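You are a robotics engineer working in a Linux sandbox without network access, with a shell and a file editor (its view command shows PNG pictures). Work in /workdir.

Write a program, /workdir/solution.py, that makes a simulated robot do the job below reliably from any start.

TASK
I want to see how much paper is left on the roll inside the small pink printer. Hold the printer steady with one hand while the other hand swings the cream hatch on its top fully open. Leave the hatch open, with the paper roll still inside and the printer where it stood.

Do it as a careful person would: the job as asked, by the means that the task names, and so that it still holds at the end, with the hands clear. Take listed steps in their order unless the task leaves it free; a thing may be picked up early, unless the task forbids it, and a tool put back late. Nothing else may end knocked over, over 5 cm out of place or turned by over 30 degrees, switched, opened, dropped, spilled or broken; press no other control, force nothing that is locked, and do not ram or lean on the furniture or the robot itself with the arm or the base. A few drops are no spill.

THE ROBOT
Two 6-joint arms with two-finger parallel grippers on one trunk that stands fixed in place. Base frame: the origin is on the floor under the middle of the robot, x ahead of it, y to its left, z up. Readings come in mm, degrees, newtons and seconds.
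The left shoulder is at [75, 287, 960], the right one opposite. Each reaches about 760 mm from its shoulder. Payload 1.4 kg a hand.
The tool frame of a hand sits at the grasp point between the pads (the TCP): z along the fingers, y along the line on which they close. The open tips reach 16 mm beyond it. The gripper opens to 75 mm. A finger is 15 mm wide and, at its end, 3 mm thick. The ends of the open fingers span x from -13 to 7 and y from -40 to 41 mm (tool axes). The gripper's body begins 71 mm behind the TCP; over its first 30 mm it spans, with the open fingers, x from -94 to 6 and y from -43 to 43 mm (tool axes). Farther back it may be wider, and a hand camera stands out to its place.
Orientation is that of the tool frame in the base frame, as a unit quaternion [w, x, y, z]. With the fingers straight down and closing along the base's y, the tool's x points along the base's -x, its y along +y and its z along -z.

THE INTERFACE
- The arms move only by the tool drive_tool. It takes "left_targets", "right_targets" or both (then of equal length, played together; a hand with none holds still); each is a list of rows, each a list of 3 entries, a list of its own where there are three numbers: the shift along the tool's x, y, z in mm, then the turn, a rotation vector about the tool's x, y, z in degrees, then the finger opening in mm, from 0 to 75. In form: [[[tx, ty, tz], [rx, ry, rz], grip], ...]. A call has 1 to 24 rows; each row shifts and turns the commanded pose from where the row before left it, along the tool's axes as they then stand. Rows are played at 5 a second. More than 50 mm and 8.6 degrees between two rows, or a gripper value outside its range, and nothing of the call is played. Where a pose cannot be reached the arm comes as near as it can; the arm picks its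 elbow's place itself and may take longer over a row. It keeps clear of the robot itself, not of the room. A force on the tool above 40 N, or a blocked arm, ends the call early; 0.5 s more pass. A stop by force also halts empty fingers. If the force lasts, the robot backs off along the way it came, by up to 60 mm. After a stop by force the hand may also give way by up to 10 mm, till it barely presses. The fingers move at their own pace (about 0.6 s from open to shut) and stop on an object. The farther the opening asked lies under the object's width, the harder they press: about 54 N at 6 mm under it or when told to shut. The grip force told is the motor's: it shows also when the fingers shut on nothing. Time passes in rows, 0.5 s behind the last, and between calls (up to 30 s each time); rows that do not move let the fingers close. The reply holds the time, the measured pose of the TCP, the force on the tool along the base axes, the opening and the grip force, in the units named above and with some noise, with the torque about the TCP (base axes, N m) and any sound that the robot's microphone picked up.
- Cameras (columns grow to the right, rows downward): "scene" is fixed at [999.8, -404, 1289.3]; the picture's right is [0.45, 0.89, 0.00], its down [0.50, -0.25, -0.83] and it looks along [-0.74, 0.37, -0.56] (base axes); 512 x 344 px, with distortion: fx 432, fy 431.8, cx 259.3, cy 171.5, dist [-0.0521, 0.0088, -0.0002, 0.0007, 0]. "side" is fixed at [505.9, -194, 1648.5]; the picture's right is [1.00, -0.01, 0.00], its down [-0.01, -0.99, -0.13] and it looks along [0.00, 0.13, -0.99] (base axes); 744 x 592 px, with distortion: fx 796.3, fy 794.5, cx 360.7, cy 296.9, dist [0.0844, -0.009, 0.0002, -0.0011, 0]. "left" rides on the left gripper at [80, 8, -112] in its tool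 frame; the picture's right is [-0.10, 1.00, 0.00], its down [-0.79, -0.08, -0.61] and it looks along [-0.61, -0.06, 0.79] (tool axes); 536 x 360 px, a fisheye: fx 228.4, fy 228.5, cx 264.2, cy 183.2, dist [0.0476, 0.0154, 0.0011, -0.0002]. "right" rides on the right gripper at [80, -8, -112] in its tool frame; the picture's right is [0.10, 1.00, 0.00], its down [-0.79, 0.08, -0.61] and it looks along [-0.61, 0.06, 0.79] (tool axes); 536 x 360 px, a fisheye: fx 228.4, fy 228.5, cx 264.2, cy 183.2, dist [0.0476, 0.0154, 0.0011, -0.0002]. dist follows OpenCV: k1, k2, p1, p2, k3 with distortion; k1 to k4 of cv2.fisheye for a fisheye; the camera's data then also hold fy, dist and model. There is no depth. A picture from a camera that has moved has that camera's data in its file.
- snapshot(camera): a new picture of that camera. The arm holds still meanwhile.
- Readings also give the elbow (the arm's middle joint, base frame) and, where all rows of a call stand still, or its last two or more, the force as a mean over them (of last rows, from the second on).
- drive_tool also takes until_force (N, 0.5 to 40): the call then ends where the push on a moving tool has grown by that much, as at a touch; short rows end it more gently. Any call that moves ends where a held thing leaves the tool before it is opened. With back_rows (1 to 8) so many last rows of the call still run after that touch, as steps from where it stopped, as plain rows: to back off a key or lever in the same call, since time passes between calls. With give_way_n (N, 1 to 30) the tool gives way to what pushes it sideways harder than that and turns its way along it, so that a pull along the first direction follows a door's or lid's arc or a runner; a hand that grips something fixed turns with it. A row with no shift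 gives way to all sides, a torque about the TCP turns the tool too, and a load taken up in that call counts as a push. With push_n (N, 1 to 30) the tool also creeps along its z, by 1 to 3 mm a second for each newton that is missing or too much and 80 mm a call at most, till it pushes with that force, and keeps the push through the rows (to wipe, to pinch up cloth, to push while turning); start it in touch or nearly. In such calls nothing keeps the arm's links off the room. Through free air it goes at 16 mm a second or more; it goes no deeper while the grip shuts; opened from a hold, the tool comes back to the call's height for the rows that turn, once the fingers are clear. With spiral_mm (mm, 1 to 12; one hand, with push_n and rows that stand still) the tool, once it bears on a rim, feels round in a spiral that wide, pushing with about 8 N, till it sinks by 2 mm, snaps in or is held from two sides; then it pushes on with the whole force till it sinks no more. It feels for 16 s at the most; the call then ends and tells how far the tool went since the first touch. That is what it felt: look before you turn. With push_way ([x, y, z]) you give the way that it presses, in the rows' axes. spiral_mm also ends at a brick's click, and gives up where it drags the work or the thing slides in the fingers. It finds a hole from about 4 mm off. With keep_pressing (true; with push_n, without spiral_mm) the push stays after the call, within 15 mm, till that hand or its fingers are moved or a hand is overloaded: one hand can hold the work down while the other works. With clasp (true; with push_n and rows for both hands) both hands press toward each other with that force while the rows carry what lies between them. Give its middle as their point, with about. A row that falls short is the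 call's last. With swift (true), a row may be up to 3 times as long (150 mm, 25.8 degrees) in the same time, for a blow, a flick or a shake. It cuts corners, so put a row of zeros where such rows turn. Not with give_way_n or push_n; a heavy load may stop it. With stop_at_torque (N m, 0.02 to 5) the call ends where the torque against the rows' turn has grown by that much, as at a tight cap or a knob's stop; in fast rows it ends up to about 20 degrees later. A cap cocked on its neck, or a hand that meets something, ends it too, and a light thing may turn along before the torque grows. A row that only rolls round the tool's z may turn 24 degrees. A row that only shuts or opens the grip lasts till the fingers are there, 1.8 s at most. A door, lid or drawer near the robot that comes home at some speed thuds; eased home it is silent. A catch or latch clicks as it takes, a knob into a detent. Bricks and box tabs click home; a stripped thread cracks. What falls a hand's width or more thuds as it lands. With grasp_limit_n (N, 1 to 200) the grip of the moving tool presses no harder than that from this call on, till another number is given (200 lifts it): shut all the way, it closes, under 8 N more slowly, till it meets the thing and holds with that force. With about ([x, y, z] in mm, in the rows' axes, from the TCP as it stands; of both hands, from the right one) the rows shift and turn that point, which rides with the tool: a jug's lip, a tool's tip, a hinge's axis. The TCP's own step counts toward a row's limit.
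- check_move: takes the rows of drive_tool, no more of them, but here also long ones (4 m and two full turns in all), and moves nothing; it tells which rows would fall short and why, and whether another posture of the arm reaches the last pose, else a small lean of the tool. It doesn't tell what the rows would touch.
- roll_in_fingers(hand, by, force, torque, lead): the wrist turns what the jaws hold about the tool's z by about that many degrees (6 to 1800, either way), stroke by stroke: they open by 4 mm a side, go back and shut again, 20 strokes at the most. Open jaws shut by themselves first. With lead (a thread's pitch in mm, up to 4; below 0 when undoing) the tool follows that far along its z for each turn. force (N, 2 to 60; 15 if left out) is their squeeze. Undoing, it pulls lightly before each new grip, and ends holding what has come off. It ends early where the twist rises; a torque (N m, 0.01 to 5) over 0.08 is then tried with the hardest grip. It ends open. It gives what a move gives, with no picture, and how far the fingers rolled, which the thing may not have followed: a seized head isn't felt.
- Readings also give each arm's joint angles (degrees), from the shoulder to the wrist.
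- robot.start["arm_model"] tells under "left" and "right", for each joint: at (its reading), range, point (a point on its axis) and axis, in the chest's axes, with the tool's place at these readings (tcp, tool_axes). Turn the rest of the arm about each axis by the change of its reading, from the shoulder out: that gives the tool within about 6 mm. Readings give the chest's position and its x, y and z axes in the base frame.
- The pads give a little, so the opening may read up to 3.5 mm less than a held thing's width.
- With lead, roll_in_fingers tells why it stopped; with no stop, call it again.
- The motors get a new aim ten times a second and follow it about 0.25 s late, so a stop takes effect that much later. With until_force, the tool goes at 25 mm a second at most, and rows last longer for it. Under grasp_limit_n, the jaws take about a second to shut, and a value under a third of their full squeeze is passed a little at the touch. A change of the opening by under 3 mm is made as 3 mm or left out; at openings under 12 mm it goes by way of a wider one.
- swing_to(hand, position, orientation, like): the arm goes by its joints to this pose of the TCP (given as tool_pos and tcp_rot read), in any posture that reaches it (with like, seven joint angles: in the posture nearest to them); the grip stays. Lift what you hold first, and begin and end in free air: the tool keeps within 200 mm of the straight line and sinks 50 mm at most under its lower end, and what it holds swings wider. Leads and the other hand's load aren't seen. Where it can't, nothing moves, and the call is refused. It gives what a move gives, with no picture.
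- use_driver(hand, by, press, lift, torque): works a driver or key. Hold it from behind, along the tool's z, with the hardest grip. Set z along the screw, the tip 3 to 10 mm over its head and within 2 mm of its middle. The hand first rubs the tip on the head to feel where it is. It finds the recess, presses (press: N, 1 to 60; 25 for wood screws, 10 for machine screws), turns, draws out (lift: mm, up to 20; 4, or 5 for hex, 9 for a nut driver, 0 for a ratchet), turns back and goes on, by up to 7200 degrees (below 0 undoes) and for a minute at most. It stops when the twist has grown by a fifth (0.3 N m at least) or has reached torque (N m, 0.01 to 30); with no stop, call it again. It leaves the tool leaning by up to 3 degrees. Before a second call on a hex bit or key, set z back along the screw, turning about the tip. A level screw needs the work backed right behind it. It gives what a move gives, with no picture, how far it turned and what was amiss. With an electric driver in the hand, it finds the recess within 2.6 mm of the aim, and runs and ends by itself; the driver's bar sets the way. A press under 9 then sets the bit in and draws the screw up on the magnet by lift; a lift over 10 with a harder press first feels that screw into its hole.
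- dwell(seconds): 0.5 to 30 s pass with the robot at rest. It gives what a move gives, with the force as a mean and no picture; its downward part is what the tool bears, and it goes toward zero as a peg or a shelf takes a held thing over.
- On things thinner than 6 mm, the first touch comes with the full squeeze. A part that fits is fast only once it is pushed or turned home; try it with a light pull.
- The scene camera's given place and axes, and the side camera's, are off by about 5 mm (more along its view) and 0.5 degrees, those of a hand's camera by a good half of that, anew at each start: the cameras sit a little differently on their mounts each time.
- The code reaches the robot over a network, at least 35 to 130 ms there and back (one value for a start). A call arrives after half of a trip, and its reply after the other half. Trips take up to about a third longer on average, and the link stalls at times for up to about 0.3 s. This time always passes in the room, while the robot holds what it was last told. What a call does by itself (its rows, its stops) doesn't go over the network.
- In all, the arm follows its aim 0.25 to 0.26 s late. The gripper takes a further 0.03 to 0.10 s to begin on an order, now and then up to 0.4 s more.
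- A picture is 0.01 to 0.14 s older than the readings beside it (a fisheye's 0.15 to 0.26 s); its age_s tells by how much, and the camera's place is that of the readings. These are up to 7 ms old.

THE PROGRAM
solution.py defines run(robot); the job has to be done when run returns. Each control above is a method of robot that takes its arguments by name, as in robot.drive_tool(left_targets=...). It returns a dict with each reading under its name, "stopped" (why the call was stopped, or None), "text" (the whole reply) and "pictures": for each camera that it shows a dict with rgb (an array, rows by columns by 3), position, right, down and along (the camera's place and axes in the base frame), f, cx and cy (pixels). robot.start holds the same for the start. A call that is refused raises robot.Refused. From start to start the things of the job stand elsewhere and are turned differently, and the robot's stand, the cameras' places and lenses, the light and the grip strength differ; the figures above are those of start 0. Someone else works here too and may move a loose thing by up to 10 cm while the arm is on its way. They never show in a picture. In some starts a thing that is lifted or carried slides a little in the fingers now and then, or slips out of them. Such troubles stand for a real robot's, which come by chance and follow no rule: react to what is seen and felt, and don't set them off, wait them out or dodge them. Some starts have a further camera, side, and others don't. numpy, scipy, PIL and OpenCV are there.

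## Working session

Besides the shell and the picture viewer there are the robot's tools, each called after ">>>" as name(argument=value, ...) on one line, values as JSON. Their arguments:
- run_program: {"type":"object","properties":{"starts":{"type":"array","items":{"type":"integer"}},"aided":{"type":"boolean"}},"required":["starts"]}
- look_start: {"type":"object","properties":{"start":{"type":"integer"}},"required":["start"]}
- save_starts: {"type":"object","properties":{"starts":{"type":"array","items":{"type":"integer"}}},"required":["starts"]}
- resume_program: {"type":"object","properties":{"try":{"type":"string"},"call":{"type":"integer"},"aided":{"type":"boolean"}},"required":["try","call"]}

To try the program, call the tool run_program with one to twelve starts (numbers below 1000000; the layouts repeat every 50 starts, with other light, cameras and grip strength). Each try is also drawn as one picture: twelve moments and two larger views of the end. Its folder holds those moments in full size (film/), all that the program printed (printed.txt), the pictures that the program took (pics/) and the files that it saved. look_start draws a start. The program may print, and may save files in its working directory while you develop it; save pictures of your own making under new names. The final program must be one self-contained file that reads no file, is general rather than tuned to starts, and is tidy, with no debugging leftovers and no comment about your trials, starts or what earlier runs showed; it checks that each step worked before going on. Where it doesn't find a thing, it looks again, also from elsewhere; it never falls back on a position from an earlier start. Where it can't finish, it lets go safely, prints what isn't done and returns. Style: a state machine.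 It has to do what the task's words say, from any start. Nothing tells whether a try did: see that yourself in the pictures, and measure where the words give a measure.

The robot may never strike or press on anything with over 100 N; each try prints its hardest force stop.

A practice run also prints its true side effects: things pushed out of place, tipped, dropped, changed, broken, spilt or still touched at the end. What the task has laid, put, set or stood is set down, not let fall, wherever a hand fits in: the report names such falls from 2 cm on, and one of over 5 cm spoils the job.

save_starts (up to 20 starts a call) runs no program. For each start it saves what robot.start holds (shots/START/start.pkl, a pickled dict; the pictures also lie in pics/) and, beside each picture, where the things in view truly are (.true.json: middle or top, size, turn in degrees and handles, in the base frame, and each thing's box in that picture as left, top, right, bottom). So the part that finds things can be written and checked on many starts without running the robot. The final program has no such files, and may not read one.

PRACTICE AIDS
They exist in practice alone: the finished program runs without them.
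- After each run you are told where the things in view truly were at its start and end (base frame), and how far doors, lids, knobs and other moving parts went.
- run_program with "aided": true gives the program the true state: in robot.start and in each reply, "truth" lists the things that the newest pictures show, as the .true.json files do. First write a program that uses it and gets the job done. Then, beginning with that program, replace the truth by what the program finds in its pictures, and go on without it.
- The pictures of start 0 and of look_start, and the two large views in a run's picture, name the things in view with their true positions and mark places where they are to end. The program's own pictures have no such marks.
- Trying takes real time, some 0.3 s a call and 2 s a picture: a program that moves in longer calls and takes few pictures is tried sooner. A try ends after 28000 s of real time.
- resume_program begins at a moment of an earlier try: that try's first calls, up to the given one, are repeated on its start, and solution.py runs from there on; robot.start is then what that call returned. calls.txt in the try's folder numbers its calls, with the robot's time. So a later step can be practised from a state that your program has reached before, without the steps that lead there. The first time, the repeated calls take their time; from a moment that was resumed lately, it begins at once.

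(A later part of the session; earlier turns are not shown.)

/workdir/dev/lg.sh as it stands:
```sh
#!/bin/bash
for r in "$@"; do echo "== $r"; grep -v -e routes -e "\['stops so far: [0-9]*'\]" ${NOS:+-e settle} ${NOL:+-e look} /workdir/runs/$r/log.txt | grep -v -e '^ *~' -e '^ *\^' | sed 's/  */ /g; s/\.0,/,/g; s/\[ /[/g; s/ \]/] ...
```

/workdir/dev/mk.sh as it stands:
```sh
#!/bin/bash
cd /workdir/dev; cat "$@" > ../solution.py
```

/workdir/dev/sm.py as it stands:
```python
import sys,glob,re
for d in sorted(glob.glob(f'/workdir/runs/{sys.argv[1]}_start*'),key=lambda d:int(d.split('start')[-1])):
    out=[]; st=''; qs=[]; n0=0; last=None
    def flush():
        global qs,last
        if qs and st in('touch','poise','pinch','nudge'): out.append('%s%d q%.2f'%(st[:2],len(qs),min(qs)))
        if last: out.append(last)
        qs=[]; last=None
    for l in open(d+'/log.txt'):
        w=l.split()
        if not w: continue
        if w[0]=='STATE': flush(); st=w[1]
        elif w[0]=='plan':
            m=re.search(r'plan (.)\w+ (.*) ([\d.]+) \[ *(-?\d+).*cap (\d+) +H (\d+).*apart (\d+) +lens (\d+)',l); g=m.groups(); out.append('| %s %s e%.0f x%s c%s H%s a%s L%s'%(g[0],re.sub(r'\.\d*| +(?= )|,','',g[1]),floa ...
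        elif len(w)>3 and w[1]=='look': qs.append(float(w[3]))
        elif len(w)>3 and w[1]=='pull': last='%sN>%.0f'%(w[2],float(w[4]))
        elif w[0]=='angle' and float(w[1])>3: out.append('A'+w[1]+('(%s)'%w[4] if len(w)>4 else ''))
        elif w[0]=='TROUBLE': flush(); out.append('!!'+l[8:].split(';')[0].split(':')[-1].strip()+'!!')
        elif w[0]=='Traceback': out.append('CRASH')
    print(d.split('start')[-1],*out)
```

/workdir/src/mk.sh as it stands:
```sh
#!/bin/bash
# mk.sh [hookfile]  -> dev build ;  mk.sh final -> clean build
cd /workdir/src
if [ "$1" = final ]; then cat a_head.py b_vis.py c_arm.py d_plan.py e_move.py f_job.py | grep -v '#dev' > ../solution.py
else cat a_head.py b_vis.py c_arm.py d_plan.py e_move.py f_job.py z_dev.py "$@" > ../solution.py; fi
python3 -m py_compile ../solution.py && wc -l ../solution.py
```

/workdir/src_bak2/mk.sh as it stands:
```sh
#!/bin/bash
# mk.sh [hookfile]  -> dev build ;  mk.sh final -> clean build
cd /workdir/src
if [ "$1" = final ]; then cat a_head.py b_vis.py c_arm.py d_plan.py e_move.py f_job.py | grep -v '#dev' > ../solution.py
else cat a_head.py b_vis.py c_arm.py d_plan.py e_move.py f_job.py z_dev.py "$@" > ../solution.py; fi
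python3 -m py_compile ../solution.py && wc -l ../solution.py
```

>>> run_program(starts=[51,59,104,111,133,152,163,184])

```text
start 51: the program ran to its end; ended at 141 s after 128 calls; force stops 0; side effects: none; picture: runs/021_start51/film.png
truly, at the start (base frame, mm): thermal printer middle [568.0, -88.0, 778.0], turned -169.0 degrees; thermal printer lid middle [578.0, -144.0, 805.0], turned to -0.0 degrees (shut 0.0, open 105.0); thermal printer power switch middle [546.0, -75.0, 805.0], slid to 0.0 (shut 0.0, open 10.0); print key middle [565.0, -74.0, 802.0], slid to -0.0 (shut 0.0, open 2.0); thermal printer design dial middle [593.0, -70.0, 807.0], turned to -0.0 degrees (shut -45.0, open 45.0)
truly, at the end (base frame, mm): thermal printer middle [568.0, -88.0, 778.0], turned -168.0 degrees; thermal printer lid middle [587.0, -181.0, 831.0], turned to 105.0 degrees (shut 0.0, open 105.0); thermal printer power switch middle [546.0, -75.0, 805.0], slid to 0.0 (shut 0.0, open 10.0); paper roll middle [579.0, -141.0, 779.0], turned -168.0 degrees; print key middle [565.0, -73.0, 802.0], slid to -0.0 (shut 0.0, open 2.0); thermal printer design dial middle [593.0, -69.0, 807.0], turned to -0.1 degrees (shut -45.0, open 45.0)
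truly, parts that move: thermal printer lid turns from 0 (shut) to 105 (open) degrees: -0 at the start, -0 to 105 on the way, 105 at the end; thermal printer power switch slides from 0 (shut) to 10 (open) mm: 0 at the start, 0 to 0 on the way, 0 at the end; print key slides from 0 (shut) to 2 (open) mm: -0 at the start, -0 to -0 on the way, -0 at the end; thermal printer design dial turns from -45 (shut) to 45 (open) degrees: -0 at the start, -0.1 to -0 on the way, -0.1 at the end
Step unlatch failed: a move of the left arm ended early: stopped in row 2 (left hand): the held thing left the tool; the commanded pose is now the measured one.
Done: the hatch is fully open, the roll is inside and the printer is where it stood.

start 59: the program ran to its end; ended at 164 s after 143 calls; force stops 0; side effects: none; picture: runs/021_start59/film.png
truly, at the start (base frame, mm): thermal printer middle [550.0, 109.0, 778.0], turned -21.0 degrees; thermal printer lid middle [570.0, 162.0, 805.0], turned to -0.0 degrees (shut 0.0, open 105.0); thermal printer design dial middle [519.0, 107.0, 807.0], turned to -0.0 degrees (shut -45.0, open 45.0); print key middle [544.0, 95.0, 802.0], slid to -0.0 (shut 0.0, open 2.0); thermal printer power switch middle [561.0, 86.0, 805.0], slid to 0.0 (shut 0.0, open 10.0)
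truly, at the end (base frame, mm): thermal printer middle [551.0, 107.0, 778.0], turned -22.0 degrees; thermal printer lid middle [587.0, 195.0, 831.0], turned to 105.0 degrees (shut 0.0, open 105.0); thermal printer design dial middle [520.0, 106.0, 807.0], turned to -0.0 degrees (shut -45.0, open 45.0); print key middle [545.0, 93.0, 802.0], slid to -0.0 (shut 0.0, open 2.0); paper roll middle [572.0, 157.0, 779.0], turned -22.0 degrees; thermal printer power switch middle [562.0, 84.0, 805.0], slid to 0.0 (shut 0.0, open 10.0)
truly, parts that move: thermal printer lid turns from 0 (shut) to 105 (open) degrees: -0 at the start, -0 to 105 on the way, 105 at the end; thermal printer design dial turns from -45 (shut) to 45 (open) degrees: -0 at the start, -0 to -0 on the way, -0 at the end; print key slides from 0 (shut) to 2 (open) mm: -0 at the start, -0 to -0 on the way, -0 at the end; thermal printer power switch slides from 0 (shut) to 10 (open) mm: 0 at the start, 0 to 0 on the way, 0 at the end; october page turns from 0 (shut) to 178 (open) degrees: -0 at the start, -0 to -0 on the way, -0 at the end; blank page turns from 0 (shut) to 178 (open) degrees: -0 at the start, -0 to -0 on the way, -0 at the end; tracker page turns from 0 (shut) to 124 (open) degrees: -0.3 at the start, -0.3 to -0.3 on the way, -0.3 at the end; tracker page fold turns from 0 (shut) to 60 (open) degrees: 0 at the start, 0 to 0 on the way, 0 at the end
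Step pinch failed: the right camera does not show the printer.
Done: the hatch is fully open, the roll is inside and the printer is where it stood.

start 104: the program ran to its end; ended at 92 s after 80 calls; force stops 0; side effects: none; picture: runs/021_start104/film.png
truly, at the start (base frame, mm): thermal printer middle [586.0, -92.0, 778.0], turned 9.0 degrees; thermal printer lid middle [578.0, -35.0, 805.0], turned to -0.0 degrees (shut 0.0, open 105.0); thermal printer design dial middle [560.0, -109.0, 807.0], turned to -0.0 degrees (shut -45.0, open 45.0); print key middle [588.0, -107.0, 802.0], slid to -0.0 (shut 0.0, open 2.0); thermal printer power switch middle [607.0, -106.0, 805.0], slid to 0.0 (shut 0.0, open 10.0)
truly, at the end (base frame, mm): thermal printer middle [586.0, -92.0, 778.0], turned 9.0 degrees; thermal printer lid middle [572.0, 2.0, 831.0], turned to 105.0 degrees (shut 0.0, open 105.0); thermal printer design dial middle [560.0, -109.0, 807.0], turned to -0.0 degrees (shut -45.0, open 45.0); print key middle [588.0, -107.0, 802.0], slid to -0.0 (shut 0.0, open 2.0); thermal printer power switch middle [607.0, -106.0, 805.0], slid to 0.0 (shut 0.0, open 10.0)
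truly, parts that move: thermal printer lid turns from 0 (shut) to 105 (open) degrees: -0 at the start, -0 to 105 on the way, 105 at the end; thermal printer design dial turns from -45 (shut) to 45 (open) degrees: -0 at the start, -0 to -0 on the way, -0 at the end; print key slides from 0 (shut) to 2 (open) mm: -0 at the start, -0 to -0 on the way, -0 at the end; thermal printer power switch slides from 0 (shut) to 10 (open) mm: 0 at the start, 0 to 0 on the way, 0 at the end; october page turns from 0 (shut) to 178 (open) degrees: -0 at the start, -0 to -0 on the way, -0 at the end; blank page turns from 0 (shut) to 178 (open) degrees: -0 at the start, -0 to -0 on the way, -0 at the end
Done: the hatch is fully open, the roll is inside and the printer is where it stood.

start 111: the program ran to its end; ended at 79 s after 69 calls; force stops 0; side effects: none; picture: runs/021_start111/film.png
truly, at the start (base frame, mm): thermal printer middle [500.0, -41.0, 778.0], turned -32.0 degrees; thermal printer lid middle [530.0, 7.0, 805.0], turned to -0.0 degrees (shut 0.0, open 105.0); thermal printer design dial middle [470.0, -37.0, 807.0], turned to -0.0 degrees (shut -45.0, open 45.0); print key middle [492.0, -54.0, 802.0], slid to -0.0 (shut 0.0, open 2.0); thermal printer power switch middle [507.0, -65.0, 805.0], slid to 0.0 (shut 0.0, open 10.0)
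truly, at the end (base frame, mm): thermal printer middle [501.0, -42.0, 778.0], turned -33.0 degrees; thermal printer lid middle [553.0, 37.0, 831.0], turned to 105.0 degrees (shut 0.0, open 105.0); thermal printer power switch middle [507.0, -67.0, 805.0], slid to 0.0 (shut 0.0, open 10.0); thermal printer design dial middle [470.0, -38.0, 807.0], turned to 0.0 degrees (shut -45.0, open 45.0); print key middle [492.0, -55.0, 802.0], slid to -0.0 (shut 0.0, open 2.0)
truly, parts that move: thermal printer lid turns from 0 (shut) to 105 (open) degrees: -0 at the start, -0 to 105 on the way, 105 at the end; thermal printer design dial turns from -45 (shut) to 45 (open) degrees: -0 at the start, -0 to -0 on the way, 0 at the end; print key slides from 0 (shut) to 2 (open) mm: -0 at the start, -0 to -0 on the way, -0 at the end; thermal printer power switch slides from 0 (shut) to 10 (open) mm: 0 at the start, 0 to 0 on the way, 0 at the end; october page turns from 0 (shut) to 178 (open) degrees: -0 at the start, -0 to -0 on the way, -0 at the end
Done: the hatch is fully open, the roll is inside and the printer is where it stood.

start 133: the program ran to its end; ended at 212 s after 184 calls; force stops 0; side effects: none; picture: runs/021_start133/film.png
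truly, at the start (base frame, mm): thermal printer middle [592.0, -92.0, 778.0], turned 39.0 degrees; thermal printer lid middle [556.0, -48.0, 805.0], turned to -0.0 degrees (shut 0.0, open 105.0); thermal printer design dial middle [578.0, -120.0, 807.0], turned to -0.0 degrees (shut -45.0, open 45.0); print key middle [601.0, -104.0, 802.0], slid to -0.0 (shut 0.0, open 2.0); thermal printer power switch middle [617.0, -93.0, 805.0], slid to 0.0 (shut 0.0, open 10.0)
truly, at the end (base frame, mm): thermal printer middle [599.0, -96.0, 778.0], turned 34.0 degrees; thermal printer lid middle [546.0, -17.0, 831.0], turned to 105.0 degrees (shut 0.0, open 105.0); thermal printer design dial middle [583.0, -122.0, 807.0], turned to 0.0 degrees (shut -45.0, open 45.0); print key middle [608.0, -108.0, 802.0], slid to -0.0 (shut 0.0, open 2.0)
truly, parts that move: thermal printer lid turns from 0 (shut) to 105 (open) degrees: -0 at the start, -0 to 105 on the way, 105 at the end; thermal printer design dial turns from -45 (shut) to 45 (open) degrees: -0 at the start, -0 to -0 on the way, 0 at the end; print key slides from 0 (shut) to 2 (open) mm: -0 at the start, -0 to -0 on the way, -0 at the end; thermal printer power switch slides from 0 (shut) to 10 (open) mm: 0 at the start, 0 to 0 on the way, 0 at the end
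Step unlatch failed: the printer lifted.
Done: the hatch is fully open, the roll is inside and the printer is where it stood.

start 152: the program ran to its end; ended at 86 s after 75 calls; force stops 0; side effects: none; picture: runs/021_start152/film.png
truly, at the start (base frame, mm): thermal printer middle [517.0, -67.0, 778.0], turned -135.0 degrees; thermal printer lid middle [557.0, -108.0, 805.0], turned to -0.0 degrees (shut 0.0, open 105.0); thermal printer power switch middle [492.0, -69.0, 805.0], slid to 0.0 (shut 0.0, open 10.0); print key middle [507.0, -57.0, 802.0], slid to -0.0 (shut 0.0, open 2.0); thermal printer design dial middle [528.0, -38.0, 807.0], turned to -0.0 degrees (shut -45.0, open 45.0)
truly, at the end (base frame, mm): thermal printer middle [517.0, -67.0, 778.0], turned -135.0 degrees; thermal printer lid middle [585.0, -134.0, 831.0], turned to 105.0 degrees (shut 0.0, open 105.0); thermal printer power switch middle [492.0, -68.0, 805.0], slid to 0.0 (shut 0.0, open 10.0); print key middle [507.0, -56.0, 802.0], slid to -0.0 (shut 0.0, open 2.0); paper roll middle [555.0, -105.0, 779.0], turned -135.0 degrees; thermal printer design dial middle [528.0, -38.0, 807.0], turned to 0.0 degrees (shut -45.0, open 45.0)
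truly, parts that move: thermal printer lid turns from 0 (shut) to 105 (open) degrees: -0 at the start, -0 to 105 on the way, 105 at the end; thermal printer power switch slides from 0 (shut) to 10 (open) mm: 0 at the start, 0 to 0 on the way, 0 at the end; print key slides from 0 (shut) to 2 (open) mm: -0 at the start, -0 to -0 on the way, -0 at the end; thermal printer design dial turns from -45 (shut) to 45 (open) degrees: -0 at the start, -0 to -0 on the way, 0 at the end
Done: the hatch is fully open, the roll is inside and the printer is where it stood.

start 163: the program ran to its end; ended at 73 s after 69 calls; force stops 0; side effects: none; picture: runs/021_start163/film.png
truly, at the start (base frame, mm): thermal printer middle [593.0, -103.0, 778.0], turned 140.0 degrees; thermal printer lid middle [556.0, -146.0, 805.0], turned to -0.0 degrees (shut 0.0, open 105.0); thermal printer power switch middle [589.0, -77.0, 805.0], slid to 0.0 (shut 0.0, open 10.0); print key middle [603.0, -91.0, 802.0], slid to -0.0 (shut 0.0, open 2.0); thermal printer design dial middle [623.0, -111.0, 807.0], turned to -0.0 degrees (shut -45.0, open 45.0)
truly, at the end (base frame, mm): thermal printer middle [594.0, -102.0, 778.0], turned 141.0 degrees; thermal printer lid middle [534.0, -176.0, 831.0], turned to 105.0 degrees (shut 0.0, open 105.0); paper roll middle [560.0, -144.0, 779.0], turned 141.0 degrees; thermal printer power switch middle [591.0, -77.0, 805.0], slid to 0.0 (shut 0.0, open 10.0); print key middle [604.0, -91.0, 802.0], slid to -0.0 (shut 0.0, open 2.0); thermal printer design dial middle [624.0, -110.0, 807.0], turned to 0.0 degrees (shut -45.0, open 45.0)
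truly, parts that move: thermal printer lid turns from 0 (shut) to 105 (open) degrees: -0 at the start, -0 to 105 on the way, 105 at the end; thermal printer power switch slides from 0 (shut) to 10 (open) mm: 0 at the start, 0 to 0 on the way, 0 at the end; print key slides from 0 (shut) to 2 (open) mm: -0 at the start, -0 to -0 on the way, -0 at the end; thermal printer design dial turns from -45 (shut) to 45 (open) degrees: -0 at the start, -0 to -0 on the way, 0 at the end; october page turns from 0 (shut) to 178 (open) degrees: -0 at the start, -0 to -0 on the way, -0 at the end
Done: the hatch is fully open, the roll is inside and the printer is where it stood.

start 184: the program ran to its end; ended at 80 s after 69 calls; force stops 0; side effects: none; picture: runs/021_start184/film.png
truly, at the start (base frame, mm): thermal printer middle [504.0, 20.0, 778.0], turned 28.0 degrees; thermal printer lid middle [477.0, 70.0, 805.0], turned to -0.0 degrees (shut 0.0, open 105.0); thermal printer design dial middle [486.0, -4.0, 807.0], turned to -0.0 degrees (shut -45.0, open 45.0); print key middle [511.0, 7.0, 802.0], slid to -0.0 (shut 0.0, open 2.0); thermal printer power switch middle [529.0, 14.0, 805.0], slid to 0.0 (shut 0.0, open 10.0)
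truly, at the end (base frame, mm): thermal printer middle [504.0, 20.0, 778.0], turned 28.0 degrees; thermal printer lid middle [459.0, 104.0, 831.0], turned to 105.0 degrees (shut 0.0, open 105.0); paper roll middle [479.0, 68.0, 779.0], turned 28.0 degrees; thermal printer design dial middle [486.0, -4.0, 807.0], turned to -0.0 degrees (shut -45.0, open 45.0); print key middle [511.0, 7.0, 802.0], slid to -0.0 (shut 0.0, open 2.0); thermal printer power switch middle [529.0, 14.0, 805.0], slid to 0.0 (shut 0.0, open 10.0)
truly, parts that move: thermal printer lid turns from 0 (shut) to 105 (open) degrees: -0 at the start, -0 to 105 on the way, 105 at the end; thermal printer design dial turns from -45 (shut) to 45 (open) degrees: -0 at the start, -0 to -0 on the way, -0 at the end; print key slides from 0 (shut) to 2 (open) mm: -0 at the start, -0 to -0 on the way, -0 at the end; thermal printer power switch slides from 0 (shut) to 10 (open) mm: 0 at the start, 0 to 0 on the way, 0 at the end; october page turns from 0 (shut) to 178 (open) degrees: -0 at the start, -0 to -0 on the way, -0 at the end; blank page turns from 0 (shut) to 178 (open) degrees: -0 at the start, -0 to -0 on the way, -0 at the end
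Done: the hatch is fully open, the roll is inside and the printer is where it stood.
```

```bash
cd /workdir/src; cp ../solution.py /workdir/good_021.py; ./mk.sh x3.py
```

```text
1353 ../solution.py
```

>>> run_program(starts=[133,59], aided=true)

```text
start 133: the program ran to its end; ended at 86 s after 88 calls; force stops 0; side effects: none; picture: runs/022_start133/film.png
truly, at the start (base frame, mm): thermal printer middle [592.0, -92.0, 778.0], turned 39.0 degrees; thermal printer lid middle [556.0, -48.0, 805.0], turned to -0.0 degrees (shut 0.0, open 105.0); thermal printer design dial middle [578.0, -120.0, 807.0], turned to -0.0 degrees (shut -45.0, open 45.0); print key middle [601.0, -104.0, 802.0], slid to -0.0 (shut 0.0, open 2.0); thermal printer power switch middle [617.0, -93.0, 805.0], slid to 0.0 (shut 0.0, open 10.0)
truly, at the end (base frame, mm): thermal printer middle [594.0, -93.0, 778.0], turned 37.0 degrees; thermal printer lid middle [537.0, -17.0, 831.0], turned to 105.0 degrees (shut 0.0, open 105.0); thermal printer design dial middle [579.0, -121.0, 807.0], turned to -0.0 degrees (shut -45.0, open 45.0); print key middle [603.0, -105.0, 802.0], slid to -0.0 (shut 0.0, open 2.0)
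truly, parts that move: thermal printer lid turns from 0 (shut) to 105 (open) degrees: -0 at the start, -0 to 105 on the way, 105 at the end; thermal printer design dial turns from -45 (shut) to 45 (open) degrees: -0 at the start, -0 to -0 on the way, -0 at the end; print key slides from 0 (shut) to 2 (open) mm: -0 at the start, -0 to -0 on the way, -0 at the end; thermal printer power switch slides from 0 (shut) to 10 (open) mm: 0 at the start, 0 to 0 on the way, 0 at the end
Done: the hatch is fully open, the roll is inside and the printer is where it stood.

start 59: the program ran to its end; ended at 178 s after 172 calls; force stops 0; side effects: none; picture: runs/022_start59/film.png
truly, at the start (base frame, mm): thermal printer middle [550.0, 109.0, 778.0], turned -21.0 degrees; thermal printer lid middle [570.0, 162.0, 805.0], turned to -0.0 degrees (shut 0.0, open 105.0); thermal printer design dial middle [519.0, 107.0, 807.0], turned to -0.0 degrees (shut -45.0, open 45.0); print key middle [544.0, 95.0, 802.0], slid to -0.0 (shut 0.0, open 2.0); thermal printer power switch middle [561.0, 86.0, 805.0], slid to 0.0 (shut 0.0, open 10.0)
truly, at the end (base frame, mm): thermal printer middle [554.0, 103.0, 778.0], turned -26.0 degrees; thermal printer lid middle [597.0, 188.0, 831.0], turned to 105.0 degrees (shut 0.0, open 105.0); thermal printer design dial middle [524.0, 104.0, 807.0], turned to 0.0 degrees (shut -45.0, open 45.0); print key middle [548.0, 89.0, 802.0], slid to -0.0 (shut 0.0, open 2.0); paper roll middle [581.0, 152.0, 779.0], turned -30.0 degrees; thermal printer power switch middle [564.0, 79.0, 805.0], slid to 0.2 (shut 0.0, open 10.0)
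truly, parts that move: thermal printer lid turns from 0 (shut) to 105 (open) degrees: -0 at the start, -0 to 105 on the way, 105 at the end; thermal printer design dial turns from -45 (shut) to 45 (open) degrees: -0 at the start, -0 to -0 on the way, 0 at the end; print key slides from 0 (shut) to 2 (open) mm: -0 at the start, -0 to -0 on the way, -0 at the end; thermal printer power switch slides from 0 (shut) to 10 (open) mm: 0 at the start, 0 to 0.2 on the way, 0.2 at the end; october page turns from 0 (shut) to 178 (open) degrees: -0 at the start, -0 to -0 on the way, -0 at the end; blank page turns from 0 (shut) to 178 (open) degrees: -0 at the start, -0 to -0 on the way, -0 at the end; tracker page turns from 0 (shut) to 124 (open) degrees: -0.3 at the start, -0.3 to -0.3 on the way, -0.3 at the end; tracker page fold turns from 0 (shut) to 60 (open) degrees: 0 at the start, 0 to 0 on the way, 0 at the end
Step pinch failed: the right camera does not show the printer.
Step unlatch failed: a move of the right arm ended early: stopped in row 2 (right hand): the arm was blocked; the commanded pose is now the measured one.
Step withdraw failed: a move of the right arm ended early: stopped in row 1 (right hand): the held thing left the tool; the commanded pose is now the measured one.
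Done: the hatch is fully open, the roll is inside and the printer is where it stood.
```

```bash
cd /workdir; python3 dev/sm.py 022; NOS=1 dev/lg.sh 022_start133 | sed -n '/STATE unlatch/,/STATE withdraw/p' | tail -n 48; NOS=1 dev/lg.sh 022_start59 | sed -n '/STATE poise/,/STATE [wu]/p' | grep 'look r' | head -14
```

```text
59 | r 90 (62 70) e105 x-39 c13 H20 a8 L117 to6 q0.84 po1 q0.88 pi3 q0.30 !!the right camera does not show the printer!! | r 90 (50 76) e90 x-36 c14 H19 a7 L119 to6 q0.58 po1 q0.91 pi7 q0.48 20.5N>8 !!the arm was blocked!! !!the held thing left the tool!! A65.0(64.7) | l [ -1 60 60 112] e105 x-38 c14 H24 a6 L95 to6 q0.65 po1 q0.89 nu3 q0.79 A105.0(105.0)
133 | l -90 (43 43) e105 x-38 c14 H22 a10 L116 to6 q0.84 po1 q0.97 pi5 q0.85 19.0N>30 -9.0N>106 A105.0(105.0)
STATE unlatch
 #46 pull 13.0 ang 5.1 r 61.4 x 2.9 F [-0. 3. 12.] w 27.2 | H [-1. 0. -21.] lid 0.2 d [-1 0 1] 0 0
 #47 look r 0.72 d [0.1 0.1 -0.] 0 toe [-35.4 18.9 54.6]
 #49 pull 14.5 ang 5.6 r 61.6 x 3.1 F [-0. 3. 13.] w 27.2 | H [-1. 0. -21.] lid 0.2 d [-1 0 1] 0 0
 #50 look r 0.73 d [-0. 0. -0.] 0 toe [-35.4 18.9 54.6]
 #52 pull 16.0 ang 5.9 r 61.7 x 3.5 F [-0. 3. 15.] w 27.2 | H [-1. 0. -21.] lid 0.2 d [-1 0 1] 0 0
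 #53 look r 0.74 d [-0. -0. 0.1] 0 toe [-35.3 18.9 54.5]
 #55 pull 17.5 ang 6.7 r 62.3 x 3.7 F [-0. 4. 16.] w 27.2 | H [-1. 0. -21.] lid 0.7 d [-1 0 1] 0 0
 #56 look r 0.75 d [-0.1 0. 0.] 0 toe [-35.3 18.9 54.4]
 #58 pull 19.0 ang 29.8 r 68.4 x 4.4 F [2. -4. 9.] w 27.2 | H [-1. 0. -20.] lid 27.5 d [2 -1 1] -2 0
 #59 look r 0.53 d [1.4 -1.7 0.] 2 toe [-36.5 19.9 54.6]
STATE swing
 #62 pull -4.0 ang 47.3 r 64.0 x 4.3 F [-0. 6. 4.] w 26.9 | H [-2. 0. -20.] lid 47.8 d [2 -1 1] -2 0
 #64 pull -4.0 ang 67.9 r 63.7 x 4.3 F [-0. 6. 3.] w 26.9 | H [-2. 0. -20.] lid 69.1 d [2 -1 0] -2 0
 #66 pull -4.0 ang 88.0 r 62.6 x 4.4 F [-0. 6. 1.] w 26.9 | H [-2. 0. -20.] lid 89.8 d [2 -1 0] -2 0
 #68 pull -4.0 ang 90.5 r 62.4 x 4.3 F [-0. 6. 1.] w 26.9 | H [-2. 0. -20.] lid 92.3 d [2 -1 0] -2 0
 #70 pull -6.5 ang 96.3 r 61.3 x 4.3 F [0. 7. -0.] w 26.9 | H [-2. 0. -20.] lid 97.1 d [2 -1 0] -2 0
 #72 pull -6.5 ang 103.5 r 61.3 x 4.1 F [0. 6. -2.] w 26.9 | H [-2. 0. -20.] lid 105.0 d [2 -1 1] -2 0
 #74 pull -6.5 ang 105.3 r 61.0 x 3.9 F [-0. 7. -2.] w 27.2 | H [-2. 0. -20.] lid 105.0 d [2 -1 0] -2 0
 #76 pull -9.0 ang 106.5 r 60.0 x 4.0 F [-0. 10. -2.] w 27.2 | H [-2. -0. -20.] lid 105.0 d [2 -1 0] -2 0
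STATE withdraw
 #20 look r 0.88 d [0.8 14.8 5.6] 2 toe [4.5 -15.5 159.6]
 #25 look r 0.71 d [-2. -1.7 -1.2] 1 toe [4.7 1.7 127.]
 #27 look r 0.34 d [-0.5 -0.9 3.6] 3 toe [0.2 11.8 81.1]
 #28 look r 0.30 d [-0.7 -0.9 3.] 3 toe [0.3 11.9 81.7]
 #53 look r 0.91 d [0.8 12.2 3.8] 2 toe [1.8 -12.4 165.6]
 #58 look r 0.89 d [-2.5 0.5 -2.4] 0 toe [5. 1.5 132.9]
 #60 look r 0.75 d [-0.7 0.8 3.9] 0 toe [2.4 11. 84.5]
 #62 look r 0.67 d [-0.5 -0.2 -1.4] 0 toe [2.3 18.7 74.4]
 #68 look r 0.51 d [0. -1.4 1.7] 0 toe [-0.2 25.6 53.4]
 #75 look r 0.54 d [-0.9 -1. -3.1] 1 toe [0.7 26.5 55.7]
 #81 look r 0.56 d [0.2 1.5 2.1] 1 toe [0.1 25.6 57.5]
 #84 look r 0.48 d [0.8 -0.3 -0.7] 0 toe [-0.4 26.4 52.5]
 #143 look r 0.64 d [-0.6 0.4 -0.1] 0 toe [-34. 5.9 53.9]
 #145 look r 0.61 d [0.1 -0.4 0.6] 1 toe [-34. 6. 53.5]
```

```bash
cd /workdir/src; ls; wc -l *.py; cat mk.sh; cat f_job.py
```

```text
a_head.py
b_vis.py
c_arm.py
d_plan.py
e_move.py
f_job.py
mk.sh
x1.py
x2.py
x3.py
x4.py
x5.py
z_dev.py
  120 a_head.py
  359 b_vis.py
  138 c_arm.py
  223 d_plan.py
  206 e_move.py
  247 f_job.py
   22 x1.py
    1 x2.py
    1 x3.py
    1 x4.py
    7 x5.py
   59 z_dev.py
 1384 total
#!/bin/bash
# mk.sh [hookfile]  -> dev build ;  mk.sh final -> clean build
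cd /workdir/src
if [ "$1" = final ]; then cat a_head.py b_vis.py c_arm.py d_plan.py e_move.py f_job.py | grep -v '#dev' > ../solution.py
else cat a_head.py b_vis.py c_arm.py d_plan.py e_move.py f_job.py z_dev.py "$@" > ../solution.py; fi
python3 -m py_compile ../solution.py && wc -l ../solution.py
# ---------------------------------------------------------------------------- the job

class Job:
    """The state machine. Each state is a method that returns the next one:

    withdraw -> survey -> choose -> touch -> poise -> hold -> pinch -> unlatch -> swing -> withdraw
                  |                                     '---> nudge ---------------------> withdraw
                  '-> report

    A state that fails raises Trouble, which leads to withdraw and so to a fresh survey.
    """

    def __init__(self, robot):
        self.rig = Rig(robot)
        self.hands = self.opener, self.holder = list(self.rig.hands.values())
        self.printer = self.home = self.way = self.grip = None
        self.angle, self.felt_stop, self.touched = 0.0, False, False
        self.rounds, self.leeway, self.failed, self.sights = 0, LEEWAY, [], []

    def run(self):
        state, setbacks = self.withdraw, 0
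        while state:
            DEV.say('STATE', state.__name__) #dev
            DEV.hook(state.__name__, self) #dev
            try:
                state = state()
            except Trouble as trouble:
                print(f"Step {state.__name__} failed: {trouble}.")
                DEV.say('TROUBLE', trouble) #dev
                setbacks += state in (self.withdraw, self.survey)
                state = self.withdraw if setbacks < MOST_ROUNDS else self.report

    # ---- states

    def withdraw(self):
        """Lets go, with the opening hand first, and takes both hands out of the way."""
        self.opener.let_go()
        self.holder.relax()
        for hand in (self.opener, self.holder):
            hand.let_go()
            self.travel(hand, hand.rest)
        for hand in self.hands:
            hand.realign()
        return self.survey

    def survey(self):
        """Finds the printer, from other places if need be, and reads how far its hatch is open."""
        for lookouts in zip(*(hand.lookouts for hand in self.hands)):
            for hand, lookout in zip(self.hands, lookouts):
                self.travel(hand, lookout)
            if self.look_around():
                break
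        else:
            raise Trouble("no camera shows the printer")
        for hand in self.hands:
            self.travel(hand, hand.rest)
        votes = sum(hatch_votes(*sight) for sight in self.sights)
        angle = np.average(ANGLES, weights=np.exp((votes - votes.max()) / 3))
        self.angle = 0.0 if angle < 6 else min(angle, HATCH_STOP)
        DEV.say('   angle %.1f' % angle, self.felt_stop, DEV.truth()) #dev
        if not self.touched:
            self.home = self.printer
        return self.report if self.fully_open() or self.rounds == MOST_ROUNDS else self.choose

    def choose(self):
        """Decides which hand holds, which one opens, and how."""
        self.rounds += 1
        plan = make_plan(self.hands, self.angle, self.failed)
        DEV.plan(plan) #dev
        if plan is None:
            print("The arms do not both reach the printer.")
            return self.report
        self.opener, self.holder, self.way, self.foothold = plan[:4]
        self.failed.append(self.way.name)
        self.sights, self.felt_stop = [], False
        return self.touch

    def touch(self):
        """Sets the holding fingers on the printer's deck."""
        self.approach(self.holder, self.foothold, 0.0)
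        self.touched = True
        self.holder.land(self.foothold, (1.5, 1.5, 1.2), self.angle)
        return self.poise

    def poise(self):
        """Brings the opening hand above its place, while the other one bears no load yet."""
        self.approach(self.opener, self.way.start, PINCH_OPENING if self.way.pinched else 0.0)
        return self.hold

    def hold(self):
        """Pins the printer to the table."""
        self.check_foothold()
        self.holder.press(1.0 if self.angle == 0 else 0.85)
        self.check_foothold()
        return self.pinch if self.way.pinched else self.nudge

    def pinch(self):
        """Takes the hatch's tab by its sides."""
        hand, outward = self.opener, hatch_at(self.angle).R @ -Y * np.sin(np.radians(self.angle))
        hand.land(self.way.start.shifted(2.5 * outward - 0.5 * Z), (2.0, 1.0, 1.2), self.angle)
        hand.set_opening(18.0)
        if not hand.has_tab():
            raise Trouble("the fingers missed the tab")
        self.grip = hand.local.into(hatch_at(self.angle).out(TAB))
        return self.swing if self.angle > 0 else self.unlatch

    def unlatch(self):
        """Pulls the tab up, harder and harder, till the catch gives; the printer must stay down."""
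        hand, q, held = self.opener, self.opener.q, self.holder.printer
        way = pull_way(hand.local)
        for pull in np.arange(4, hand.arm.strength(q, hand.printer.R @ way) + 3, 1.5):
            hand.exert(q, pull * way)
            DEV.pull(self, pull) #dev
            if self.tab_angle() > 5 and self.holder.sees(0.0) and shift_between(held, self.holder.printer) > 7:
                hand.drive(q, step=10.0)
                raise Trouble("the printer lifted")
            if not hand.has_tab():
                raise Trouble("the tab slipped out of the fingers")
            if self.tab_angle() > 18:
                return self.swing
        hand.drive(q, step=15.0)
        raise Trouble("the catch did not give")

    def swing(self):
        """Leads the tab round the hinge, pushing harder where it stalls, till it goes no farther."""
        hand, end, push = self.opener, self.way.end, 4.0
        hand.relax()
        while push < 10:
            angle, tab = self.tab_angle(), hand.local.out(self.grip)
            if not hand.has_tab() or angle > HATCH_STOP + 15:
                raise Trouble("the tab slipped out of the fingers")
            self.angle = np.clip(angle, 0, HATCH_STOP)
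            lead = np.clip(end - 8 - angle, 6, 25)
            ahead = Frame.placing(self.way.pose(angle + lead).R, self.grip, hatch_at(lead).out(tab))
            q = hand.arm.joints(hand.printer @ ahead)
            q = q + hand.arm.give(q, push * hand.printer.R @ hatch_at(angle + lead).R @ Z)
            if hand.arm.margin(q) < 1 or end < min(angle, HATCH_STOP):
                return self.withdraw
            hand.drive(q, step=8.0)
            DEV.pull(self, -push) #dev
            if self.tab_angle() - angle < 3:
                push += 2.5
        self.felt_stop = self.angle > HATCH_STOP - 4
        return self.withdraw

    def nudge(self):
        """Pushes a hatch that already stands well open on to its stop."""
        hand, start = self.opener, self.way.start
        hand.descend(start, self.angle)
        hand.settle(start, 3.0)
        for angle in np.linspace(self.angle - 8, HATCH_STOP, int((HATCH_STOP - self.angle) / 12) + 2):
            hand.settle(self.way.pose(angle), 3.0)
            DEV.say('   nudge', angle, DEV.force(hand)) #dev
        hand.exert(hand.q, 6.0 * hatch_at(HATCH_STOP).R @ Z)
        self.felt_stop = hinge_angle(hand.local.p) > hinge_angle(self.way.pose(HATCH_STOP - 4).p)
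        self.angle = HATCH_STOP
        hand.move(start, step=10.0)
        return self.withdraw

    def report(self):
        """Says whether the job is done, and what is not."""
        if not self.sights:
            print("Not done: the hatch was not seen open.")
        elif not self.fully_open():
            print(f"Not done: the hatch stands at {self.angle:.0f} of {HATCH_STOP:.0f} degrees.")
        elif shift_between(self.home, self.printer) > 40:
            print("Not done: the hatch is open, but the printer is not where it stood.")
        elif not any(shows_roll(view, printer, self.angle, balls) for view, printer, balls in self.sights):
            print("Not confirmed: the hatch is open, but no camera shows the roll inside.")
        else:
            print("Done: the hatch is fully open, the roll is inside and the printer is where it stood.")

    # ---- helpers

    def fully_open(self):
        return self.angle > HATCH_STOP - (6 if self.felt_stop else 2.5)

    def tab_angle(self):
        return hinge_angle(self.opener.local.out(self.grip)) - hinge_angle(TAB)

    def check_foothold(self):
        hand = self.holder
        hand.look(self.angle)
        if np.linalg.norm(hand.printer.into(hand.arm.hand(hand.posture).p) - self.foothold.p) > 8:
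            raise Trouble("the holding fingers slid")

    def look_around(self):
        """Seeks the printer with every camera, the fixed ones first. Tells whether any shows it."""
        self.sights = []
        for camera in [*self.rig.fixed_cameras, *self.rig.hands]:
            view = self.rig.view(camera)
            printer = find_printer(view, self.printer, self.angle, self.rig.balls(), not (self.sights and view.fisheye))
            if printer is None:
                continue
            if not self.sights:
                found = standing(printer, view.pose.p)
                if self.printer and shift_between(self.printer, found) > 20:
                    self.failed, self.leeway = [], LEEWAY
                self.printer = self.opener.printer = self.holder.printer = found
            self.sights.append((view, printer, self.rig.balls()))
        return bool(self.sights)

    def clearances(self, hand, path):
        """How far an arm keeps from printer and table, and how far from the other arm, along a path."""
        other, balls = next(h for h in self.hands if h is not hand), hand.balls(path)
        near = np.minimum(distance_to(BODY + CONTROLS, balls[..., :3]), balls[..., 2] - 25)
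        if self.touched or self.angle > 0:
            near = np.minimum(near, distance_to_sweep(balls[..., :3]))
        return np.array([(near - balls[..., 3]).min(1),
                         gap(hand.arm.balls(path, PINCH_OPENING), other.arm.balls(other.posture, other.width))])

    def travel(self, hand, q, least_clearance=-np.inf):
        """Takes an arm through free air, in an arc as high as it takes to keep well clear of everything."""
        if np.allclose(hand.command, q):
            return
        routes = []
        for heights in product((0, 60, 130), repeat=3):
            via = [hand.arm.raised(j, height) for j, height in zip(np.linspace(hand.command, q, 3), heights) if height]
            path = np.vstack([np.linspace(a, b, 20) for a, b in zip([hand.command, *via], [*via, q])])
            clear, tips = self.clearances(hand, path), hand.arm.hand(path).p
            wanted = np.minimum((clear[:, [0, -1], None] + 0.5 * cdist(tips[[0, -1]], tips)).min(1), [[40], [90]])
            cost = shortfall((clear, wanted)).max(1).sum() + 3 * shortfall((clear.min(), 15)) + sum(heights) / 30
            routes.append((cost, clear.min(), via))
            DEV.best[cost] = '%s %s' % (heights, clear.min(1).round()) #dev
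        _, clearance, via = min(routes, key=lambda route: route[0])
        DEV.say('   routes', DEV.best[_]) #dev
        if clearance < least_clearance:
            raise Trouble(f"there is no free way for the {hand.side} arm")
        hand.drive(*via, q, step=40.0 if clearance > 30 else 15.0)

    def approach(self, hand, goal, opening):
        """Lets a hand hover above a pose, and looks whether the printer is still there."""
        hand.opening = opening
        self.travel(hand, hand.arm.raised(hand.joints_for(hover(goal)), FIRST_LOOK), least_clearance=10)
        if not hand.sees(self.angle, wide=True):
            hand.move(hover(goal), step=10.0)
            hand.look(self.angle)
        if shift_between(self.printer, hand.printer) > self.leeway:
            self.leeway += 15
            self.failed.pop()
            raise Trouble("the printer is not where it was seen")


def run(robot):
    robot = DEV.wrap(robot) #dev
    return DEV.run(Job(robot)) #dev
    Job(robot).run()
```

```bash
cd /workdir/src; cat a_head.py; cat e_move.py
```

```text
"""Open the hatch of the small pink printer.

One hand pins the printer to the table with its shut fingertips. The other pinches the hatch's
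tab, pulls the catch open and carries the hatch round to its stop. Units: mm, degrees, newtons.

Printer frame: origin on the table under the printer, y from the paper tray to the hinge, z up.
Hand frame: the tool's axes, with the origin at the very end of the fingers.
"""
from collections import namedtuple
from functools import partial
from itertools import permutations, product

import cv2
import numpy as np
from scipy.spatial.distance import cdist
from scipy.spatial.transform import Rotation

X, Y, Z = np.eye(3)
TABLE_Z = 750.0

# The printer.
DECK_Z = 52.0
TOP_MIDDLE = np.array([0.0, 27.0, DECK_Z])
CORNERS = np.array([[x, y, DECK_Z] for x in (-52, 52) for y in (-32, 86)])
HINGE = np.array([0.0, 86.0, 53.0])
TAB = np.array([0.0, 26.5, 56.0])
TAB_WIDTH = 28.0
INNER_FACE = np.array([0.0, 42.0, 53.7])        # where fingertips push the opened hatch on
HATCH_STOP = 105.0
ANGLES = np.arange(0.0, 111.0, 2.5)

# The hands and arms.
TIP = np.array([0.0, 0.0, 17.5])                # the fingers' end, from the TCP
TOE = np.array([6.7, 0.0, 0.0])                 # that end's corner on the camera's side
LENS = np.array([80.0, 0.0, -129.5])
STIFFNESS = np.array([80.0, 80.0, 80.0, 10.0, 10.0, 10.0])      # N m per radian
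PINCH_OPENING = 40.0
FIRST_LOOK = 45.0                               # how much higher a hand stays till it has seen its goal
RUN_UP = 22.0                                   # degrees before the hatch at which a nudge begins
MOST_LAG = (208.0, 34.5)                        # mm and degrees; a hand farther from its aim counts as blocked
LEAST_BEND = 13.0                               # a straighter elbow moves unsteadily
MOST_FORCE = 30.0

GOOD_FIT = 0.5                                  # share of the printer's edges that a picture must show
FAIR_FIT = 0.35                                 # the same, to confirm a pose that is already known
LEEWAY = 50.0                                   # how far a hand's readings may misplace the printer
MOST_ROUNDS = 8


# ---------------------------------------------------------------------------- geometry

def unit(v):
    return v / np.maximum(np.linalg.norm(v, axis=-1, keepdims=True), 1e-9)


def dot(a, b):
    return (a * b).sum(-1)


def turn(axis, degrees=1.0):
    """Rotation matrices about an axis; a rotation vector in degrees needs no second argument."""
    return Rotation.from_rotvec(np.multiply.outer(np.radians(degrees), axis)).as_matrix()


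def rotvec(R):
    return np.degrees(Rotation.from_matrix(R).as_rotvec())


def aim(heading, tilt, roll=0.0):
    """Hand axes, tilted from straight down toward a heading. At roll 0 the camera is below."""
    return turn(Z, heading) @ turn(Y, 180.0 - tilt) @ turn(Z, roll)


class Frame:
    """A pose, or a stack of poses: axes R and origin p."""

    def __init__(self, R, p):
        self.R, self.p = np.asarray(R, float), np.asarray(p, float)

    @classmethod
    def placing(cls, R, own, at):
        """The pose with axes R whose own point lies at the given place."""
        return cls(R, at - dot(R, np.asarray(own)[..., None, :]))

    def __matmul__(self, other):
        return Frame(self.R @ other.R, self.p + dot(self.R, other.p[..., None, :]))

    def __getitem__(self, index):
        return Frame(self.R[index], self.p[index])

    def inverse(self):
        return Frame(self.R.T, -self.p @ self.R)

    def shifted(self, by):
        return Frame(self.R, self.p + by)

    def out(self, points):
        """Own points in the outer frame."""
        origin = self.p[..., None, :] if np.ndim(points) > 1 else self.p
        return points @ np.swapaxes(self.R, -1, -2) + origin

    def into(self, points):
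        return (points - self.p) @ self.R


def hatch_at(angle):
    """Carries points of the shut hatch to where they are at this opening angle."""
    return Frame.placing(turn(-X, angle), HINGE, HINGE)


def shift_between(printer, other):
    """How far two poses of the printer lie apart, at the corner where they differ most."""
    return np.linalg.norm(printer.out(CORNERS) - other.out(CORNERS), axis=1).max()


def hinge_angle(points):
    """How far round the hinge points of the printer frame lie."""
    return np.degrees(np.arctan2(points[..., 2] - HINGE[2], HINGE[1] - points[..., 1]))


# ---------------------------------------------------------------------------- moving

class Trouble(Exception):
    """A step did not work."""


class Rig:
    """The robot with its newest readings and its two hands."""

    def __init__(self, robot):
        self.robot, self.reading = robot, robot.start
        self.hands = {side: Hand(self, side) for side in ("left", "right")}
        self.fixed_cameras = [name for name in robot.start["pictures"] if name not in self.hands]

    def play(self, hand, control, arguments):
        """Calls a control that moves a hand. A call that ends early leaves both aiming at where they stand."""
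        before = {other: other.q for other in self.hands.values()}
        try:
            self.reading = control(**arguments)
        except self.robot.Refused as refusal:
            raise Trouble(f"a move was refused: {refusal}") from refusal
        reason = self.reading["stopped"] or next((key for key in self.reading if "out of reach" in key), None)
        if reason:
            if hand.anchor is None:
                before[hand] = hand.q
            for other in self.hands.values() if self.reading["stopped"] else [hand]:
                other.command, other.anchor, other.aim_known = before[other], None, False
            raise Trouble(f"a move of the {hand.side} arm ended early: {reason}")

    def view(self, camera):
        view = View(self.robot.snapshot(camera=camera)["pictures"][camera])
        if camera in self.hands:
            hand = self.hands[camera]
            view.pose = hand.arm.hand(hand.posture) @ hand.mount
        DEV.view(camera, view) #dev
        return view

    def balls(self):
        """Both hands and forearms, in the printer frame."""
        return np.vstack([hand.balls() for hand in self.hands.values()])


class Hand:
    """One arm in motion. Its readings are a little off, so it keeps its own pose of the printer."""

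    def __init__(self, rig, side):
        self.rig, self.side, self.arm = rig, side, Arm(rig.reading, side)
        self.command, self.opening = self.q, min(self.width, 75.0)
        self.anchor, self.effort = None, 1.0
        self.aim_known, self.at_work = True, False
        self.mount = camera_mount(View(rig.reading["pictures"][side]), self.pose, self.opening)
        self.printer = Frame(np.eye(3), [2000, 0, TABLE_Z])
        inward = -np.sign(self.arm.base[1])
        self.lookouts = [self.arm.joints(Frame(aim(0, tilt), self.arm.base + [x, inward * y, 70]))
                         for x, y, tilt in ((260, -20, 20), (400, 150, 30), (420, -60, 35))]
        self.rest = self.lookouts[0]

    @property
    def pose(self):
        w, x, y, z = self.rig.reading[self.side + "_tcp_rot"]
        R = Rotation.from_quat([x, y, z, w]).as_matrix()
        return Frame.placing(R, -TIP, np.array(self.rig.reading[self.side + "_tool_pos"]))

    @property
    def local(self):
        return self.printer.inverse() @ self.pose

    @property
    def q(self):
        return self.arm.joints(self.pose)

    @property
    def posture(self):
        """The joints as read; while pressing, those at the first touch, as a load bends the arm."""
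        return self.q if self.anchor is None else self.anchor

    @property
    def width(self):
        return self.rig.reading[self.side + "_opening"]

    def balls(self, q=None):
        balls = self.arm.balls(self.posture if q is None else q, self.width)
        balls[..., :3] = self.printer.into(balls[..., :3])
        return balls

    def joints_for(self, local):
        q = self.arm.joints(self.printer @ local)
        if self.arm.margin(q) < 0:
            self.arm.reserve += 15 * (q[2] < LEAST_BEND)
            raise Trouble(f"the {self.side} arm does not reach")
        return q

    def drive(self, *waypoints, opening=None, step=40.0, wait=0):
        """Moves the command along straight lines in joint space, at most step mm a row."""
        if opening is not None:
            self.opening = opening
        path = [self.command]
        for q in waypoints:
            probe = self.arm.hand(np.linspace(path[-1], q, 21))
            shift = np.linalg.norm(np.diff(probe.out(-TIP), axis=0), axis=1).max()
            twist = np.linalg.norm(rotvec(probe.R[1:] @ probe.R[:-1].swapaxes(1, 2)), axis=1).max()
            path += list(np.linspace(path[-1], q, int(20 * max(shift / step, twist / 7.5)) + 2)[1:])
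        path = np.array(path + path[-1:] * wait)
        if self.arm.margin(path[-1]) < -2:
            raise Trouble(f"the {self.side} arm is at the end of its reach")
        poses = self.arm.hand(path)
        tcp = poses.out(-TIP)
        rows = [[((tcp[i + 1] - tcp[i]) @ R).tolist(), rotvec(R.T @ poses.R[i + 1]).tolist(), float(self.opening)]
                for i, R in enumerate(poses.R[:-1])]
        for first in range(0, len(rows), 24):
            self.rig.play(self, self.rig.robot.drive_tool, {self.side + "_targets": rows[first:first + 24]})
            self.command = path[min(first + 24, len(rows))]

    def move(self, pose, step=20.0):
        """Moves to a pose given in the printer frame."""
        self.drive(self.joints_for(pose), step=step)

    def set_opening(self, opening):
        self.drive(opening=opening, wait=3)

    def exert(self, q, force):
        """Pushes from the posture q with a force given in the printer frame."""
        self.drive(q + self.arm.give(q, self.printer.R @ force), step=15.0, wait=1)

    def press(self, share):
        """Presses straight down from where the fingertips stand, with a share of the arm's strength."""
        self.anchor = self.q
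        try:
            self.exert(self.anchor, -share * self.effort * self.arm.strength(self.anchor) * Z)
        except Trouble:
            self.effort *= 0.9
            raise

    def relax(self):
        """Takes all load off the hand."""
        if self.at_work:
            self.drive(self.arm.within_limits(self.posture), step=25.0)
            self.anchor = None

    def has_tab(self):
        return abs(self.width - TAB_WIDTH + 1) < 3

    def let_go(self):
        """If the hand is at the printer, unloads it, frees the tab and lifts the hand clear."""
        if self.at_work:
            self.relax()
            if 0 < self.opening < PINCH_OPENING:
                self.set_opening(PINCH_OPENING)
            way_up = [self.arm.joints(self.printer @ pose) for pose in (self.local.shifted(15 * Z), hover(self.local))]
            self.drive(*map(self.arm.within_limits, way_up), step=15.0)
            self.at_work = False

    def realign(self):
        """After a move that ended early, makes the robot's aim agree with the command again."""
        if not self.aim_known:
            pose = self.arm.hand(self.command)
            self.aim_known = True
            self.rig.play(self, self.rig.robot.swing_to, {
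                "hand": self.side, "position": pose.out(-TIP).tolist(),
                "orientation": np.roll(Rotation.from_matrix(pose.R).as_quat(), 1).tolist(),
                "like": list(self.rig.reading[self.side + "_joint angles"])})

    def sees(self, angle, wide=False):
        """Corrects this hand's pose of the printer with its camera. Tells whether it saw it."""
        printer, quality = refit(self.rig.view(self.side), self.printer, angle, self.rig.balls(), wide)
        DEV.look(self, printer, quality) #dev
        if quality < (FAIR_FIT if shift_between(printer, self.printer) < 8 and not wide else GOOD_FIT):
            return False
        self.printer = printer
        return True

    def look(self, angle):
        """The same, where the hand must not go on without seeing the printer."""
        if not (self.sees(angle) or self.sees(angle, wide=True)):
            raise Trouble(f"the {self.side} camera does not show the printer")

    def settle(self, goal, tolerance):
        """Brings the fingertips to a pose in spite of the joints' friction."""
        q = self.joints_for(goal)
        for attempt in range(8):
            self.drive(self.command + q - self.q, step=15.0)
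            DEV.say('   settle', self.local.p - goal.p, rotvec(self.local.R @ goal.R.T), self.command - self.q) #dev
            if (abs(self.local.p - goal.p) < np.multiply(tolerance, 1 + 0.1 * attempt)).all():
                return

    def descend(self, goal, angle):
        """Comes down from hovering to just above a pose, looking on the way."""
        self.at_work = True
        for share in (1.0, 0.5, 0.25):
            self.move(hover(goal, share))
            self.look(angle)

    def land(self, goal, tolerance, angle):
        """Sets the fingertips down lightly at a pose, and checks that with the camera."""
        self.descend(goal, angle)
        for allowance in (0.8, 1.1, 1.4, 1.7):
            self.settle(goal.shifted(6 * Z), (2.0, 1.5, 3.0))
            self.look(angle)
            self.settle(goal, tolerance)
            self.look(angle)
            if (abs(self.local.p - goal.p) < np.add(tolerance, allowance)).all():
                return
            self.move(hover(goal, 0.2))
        raise Trouble(f"the {self.side} fingers did not come down at their place")
```

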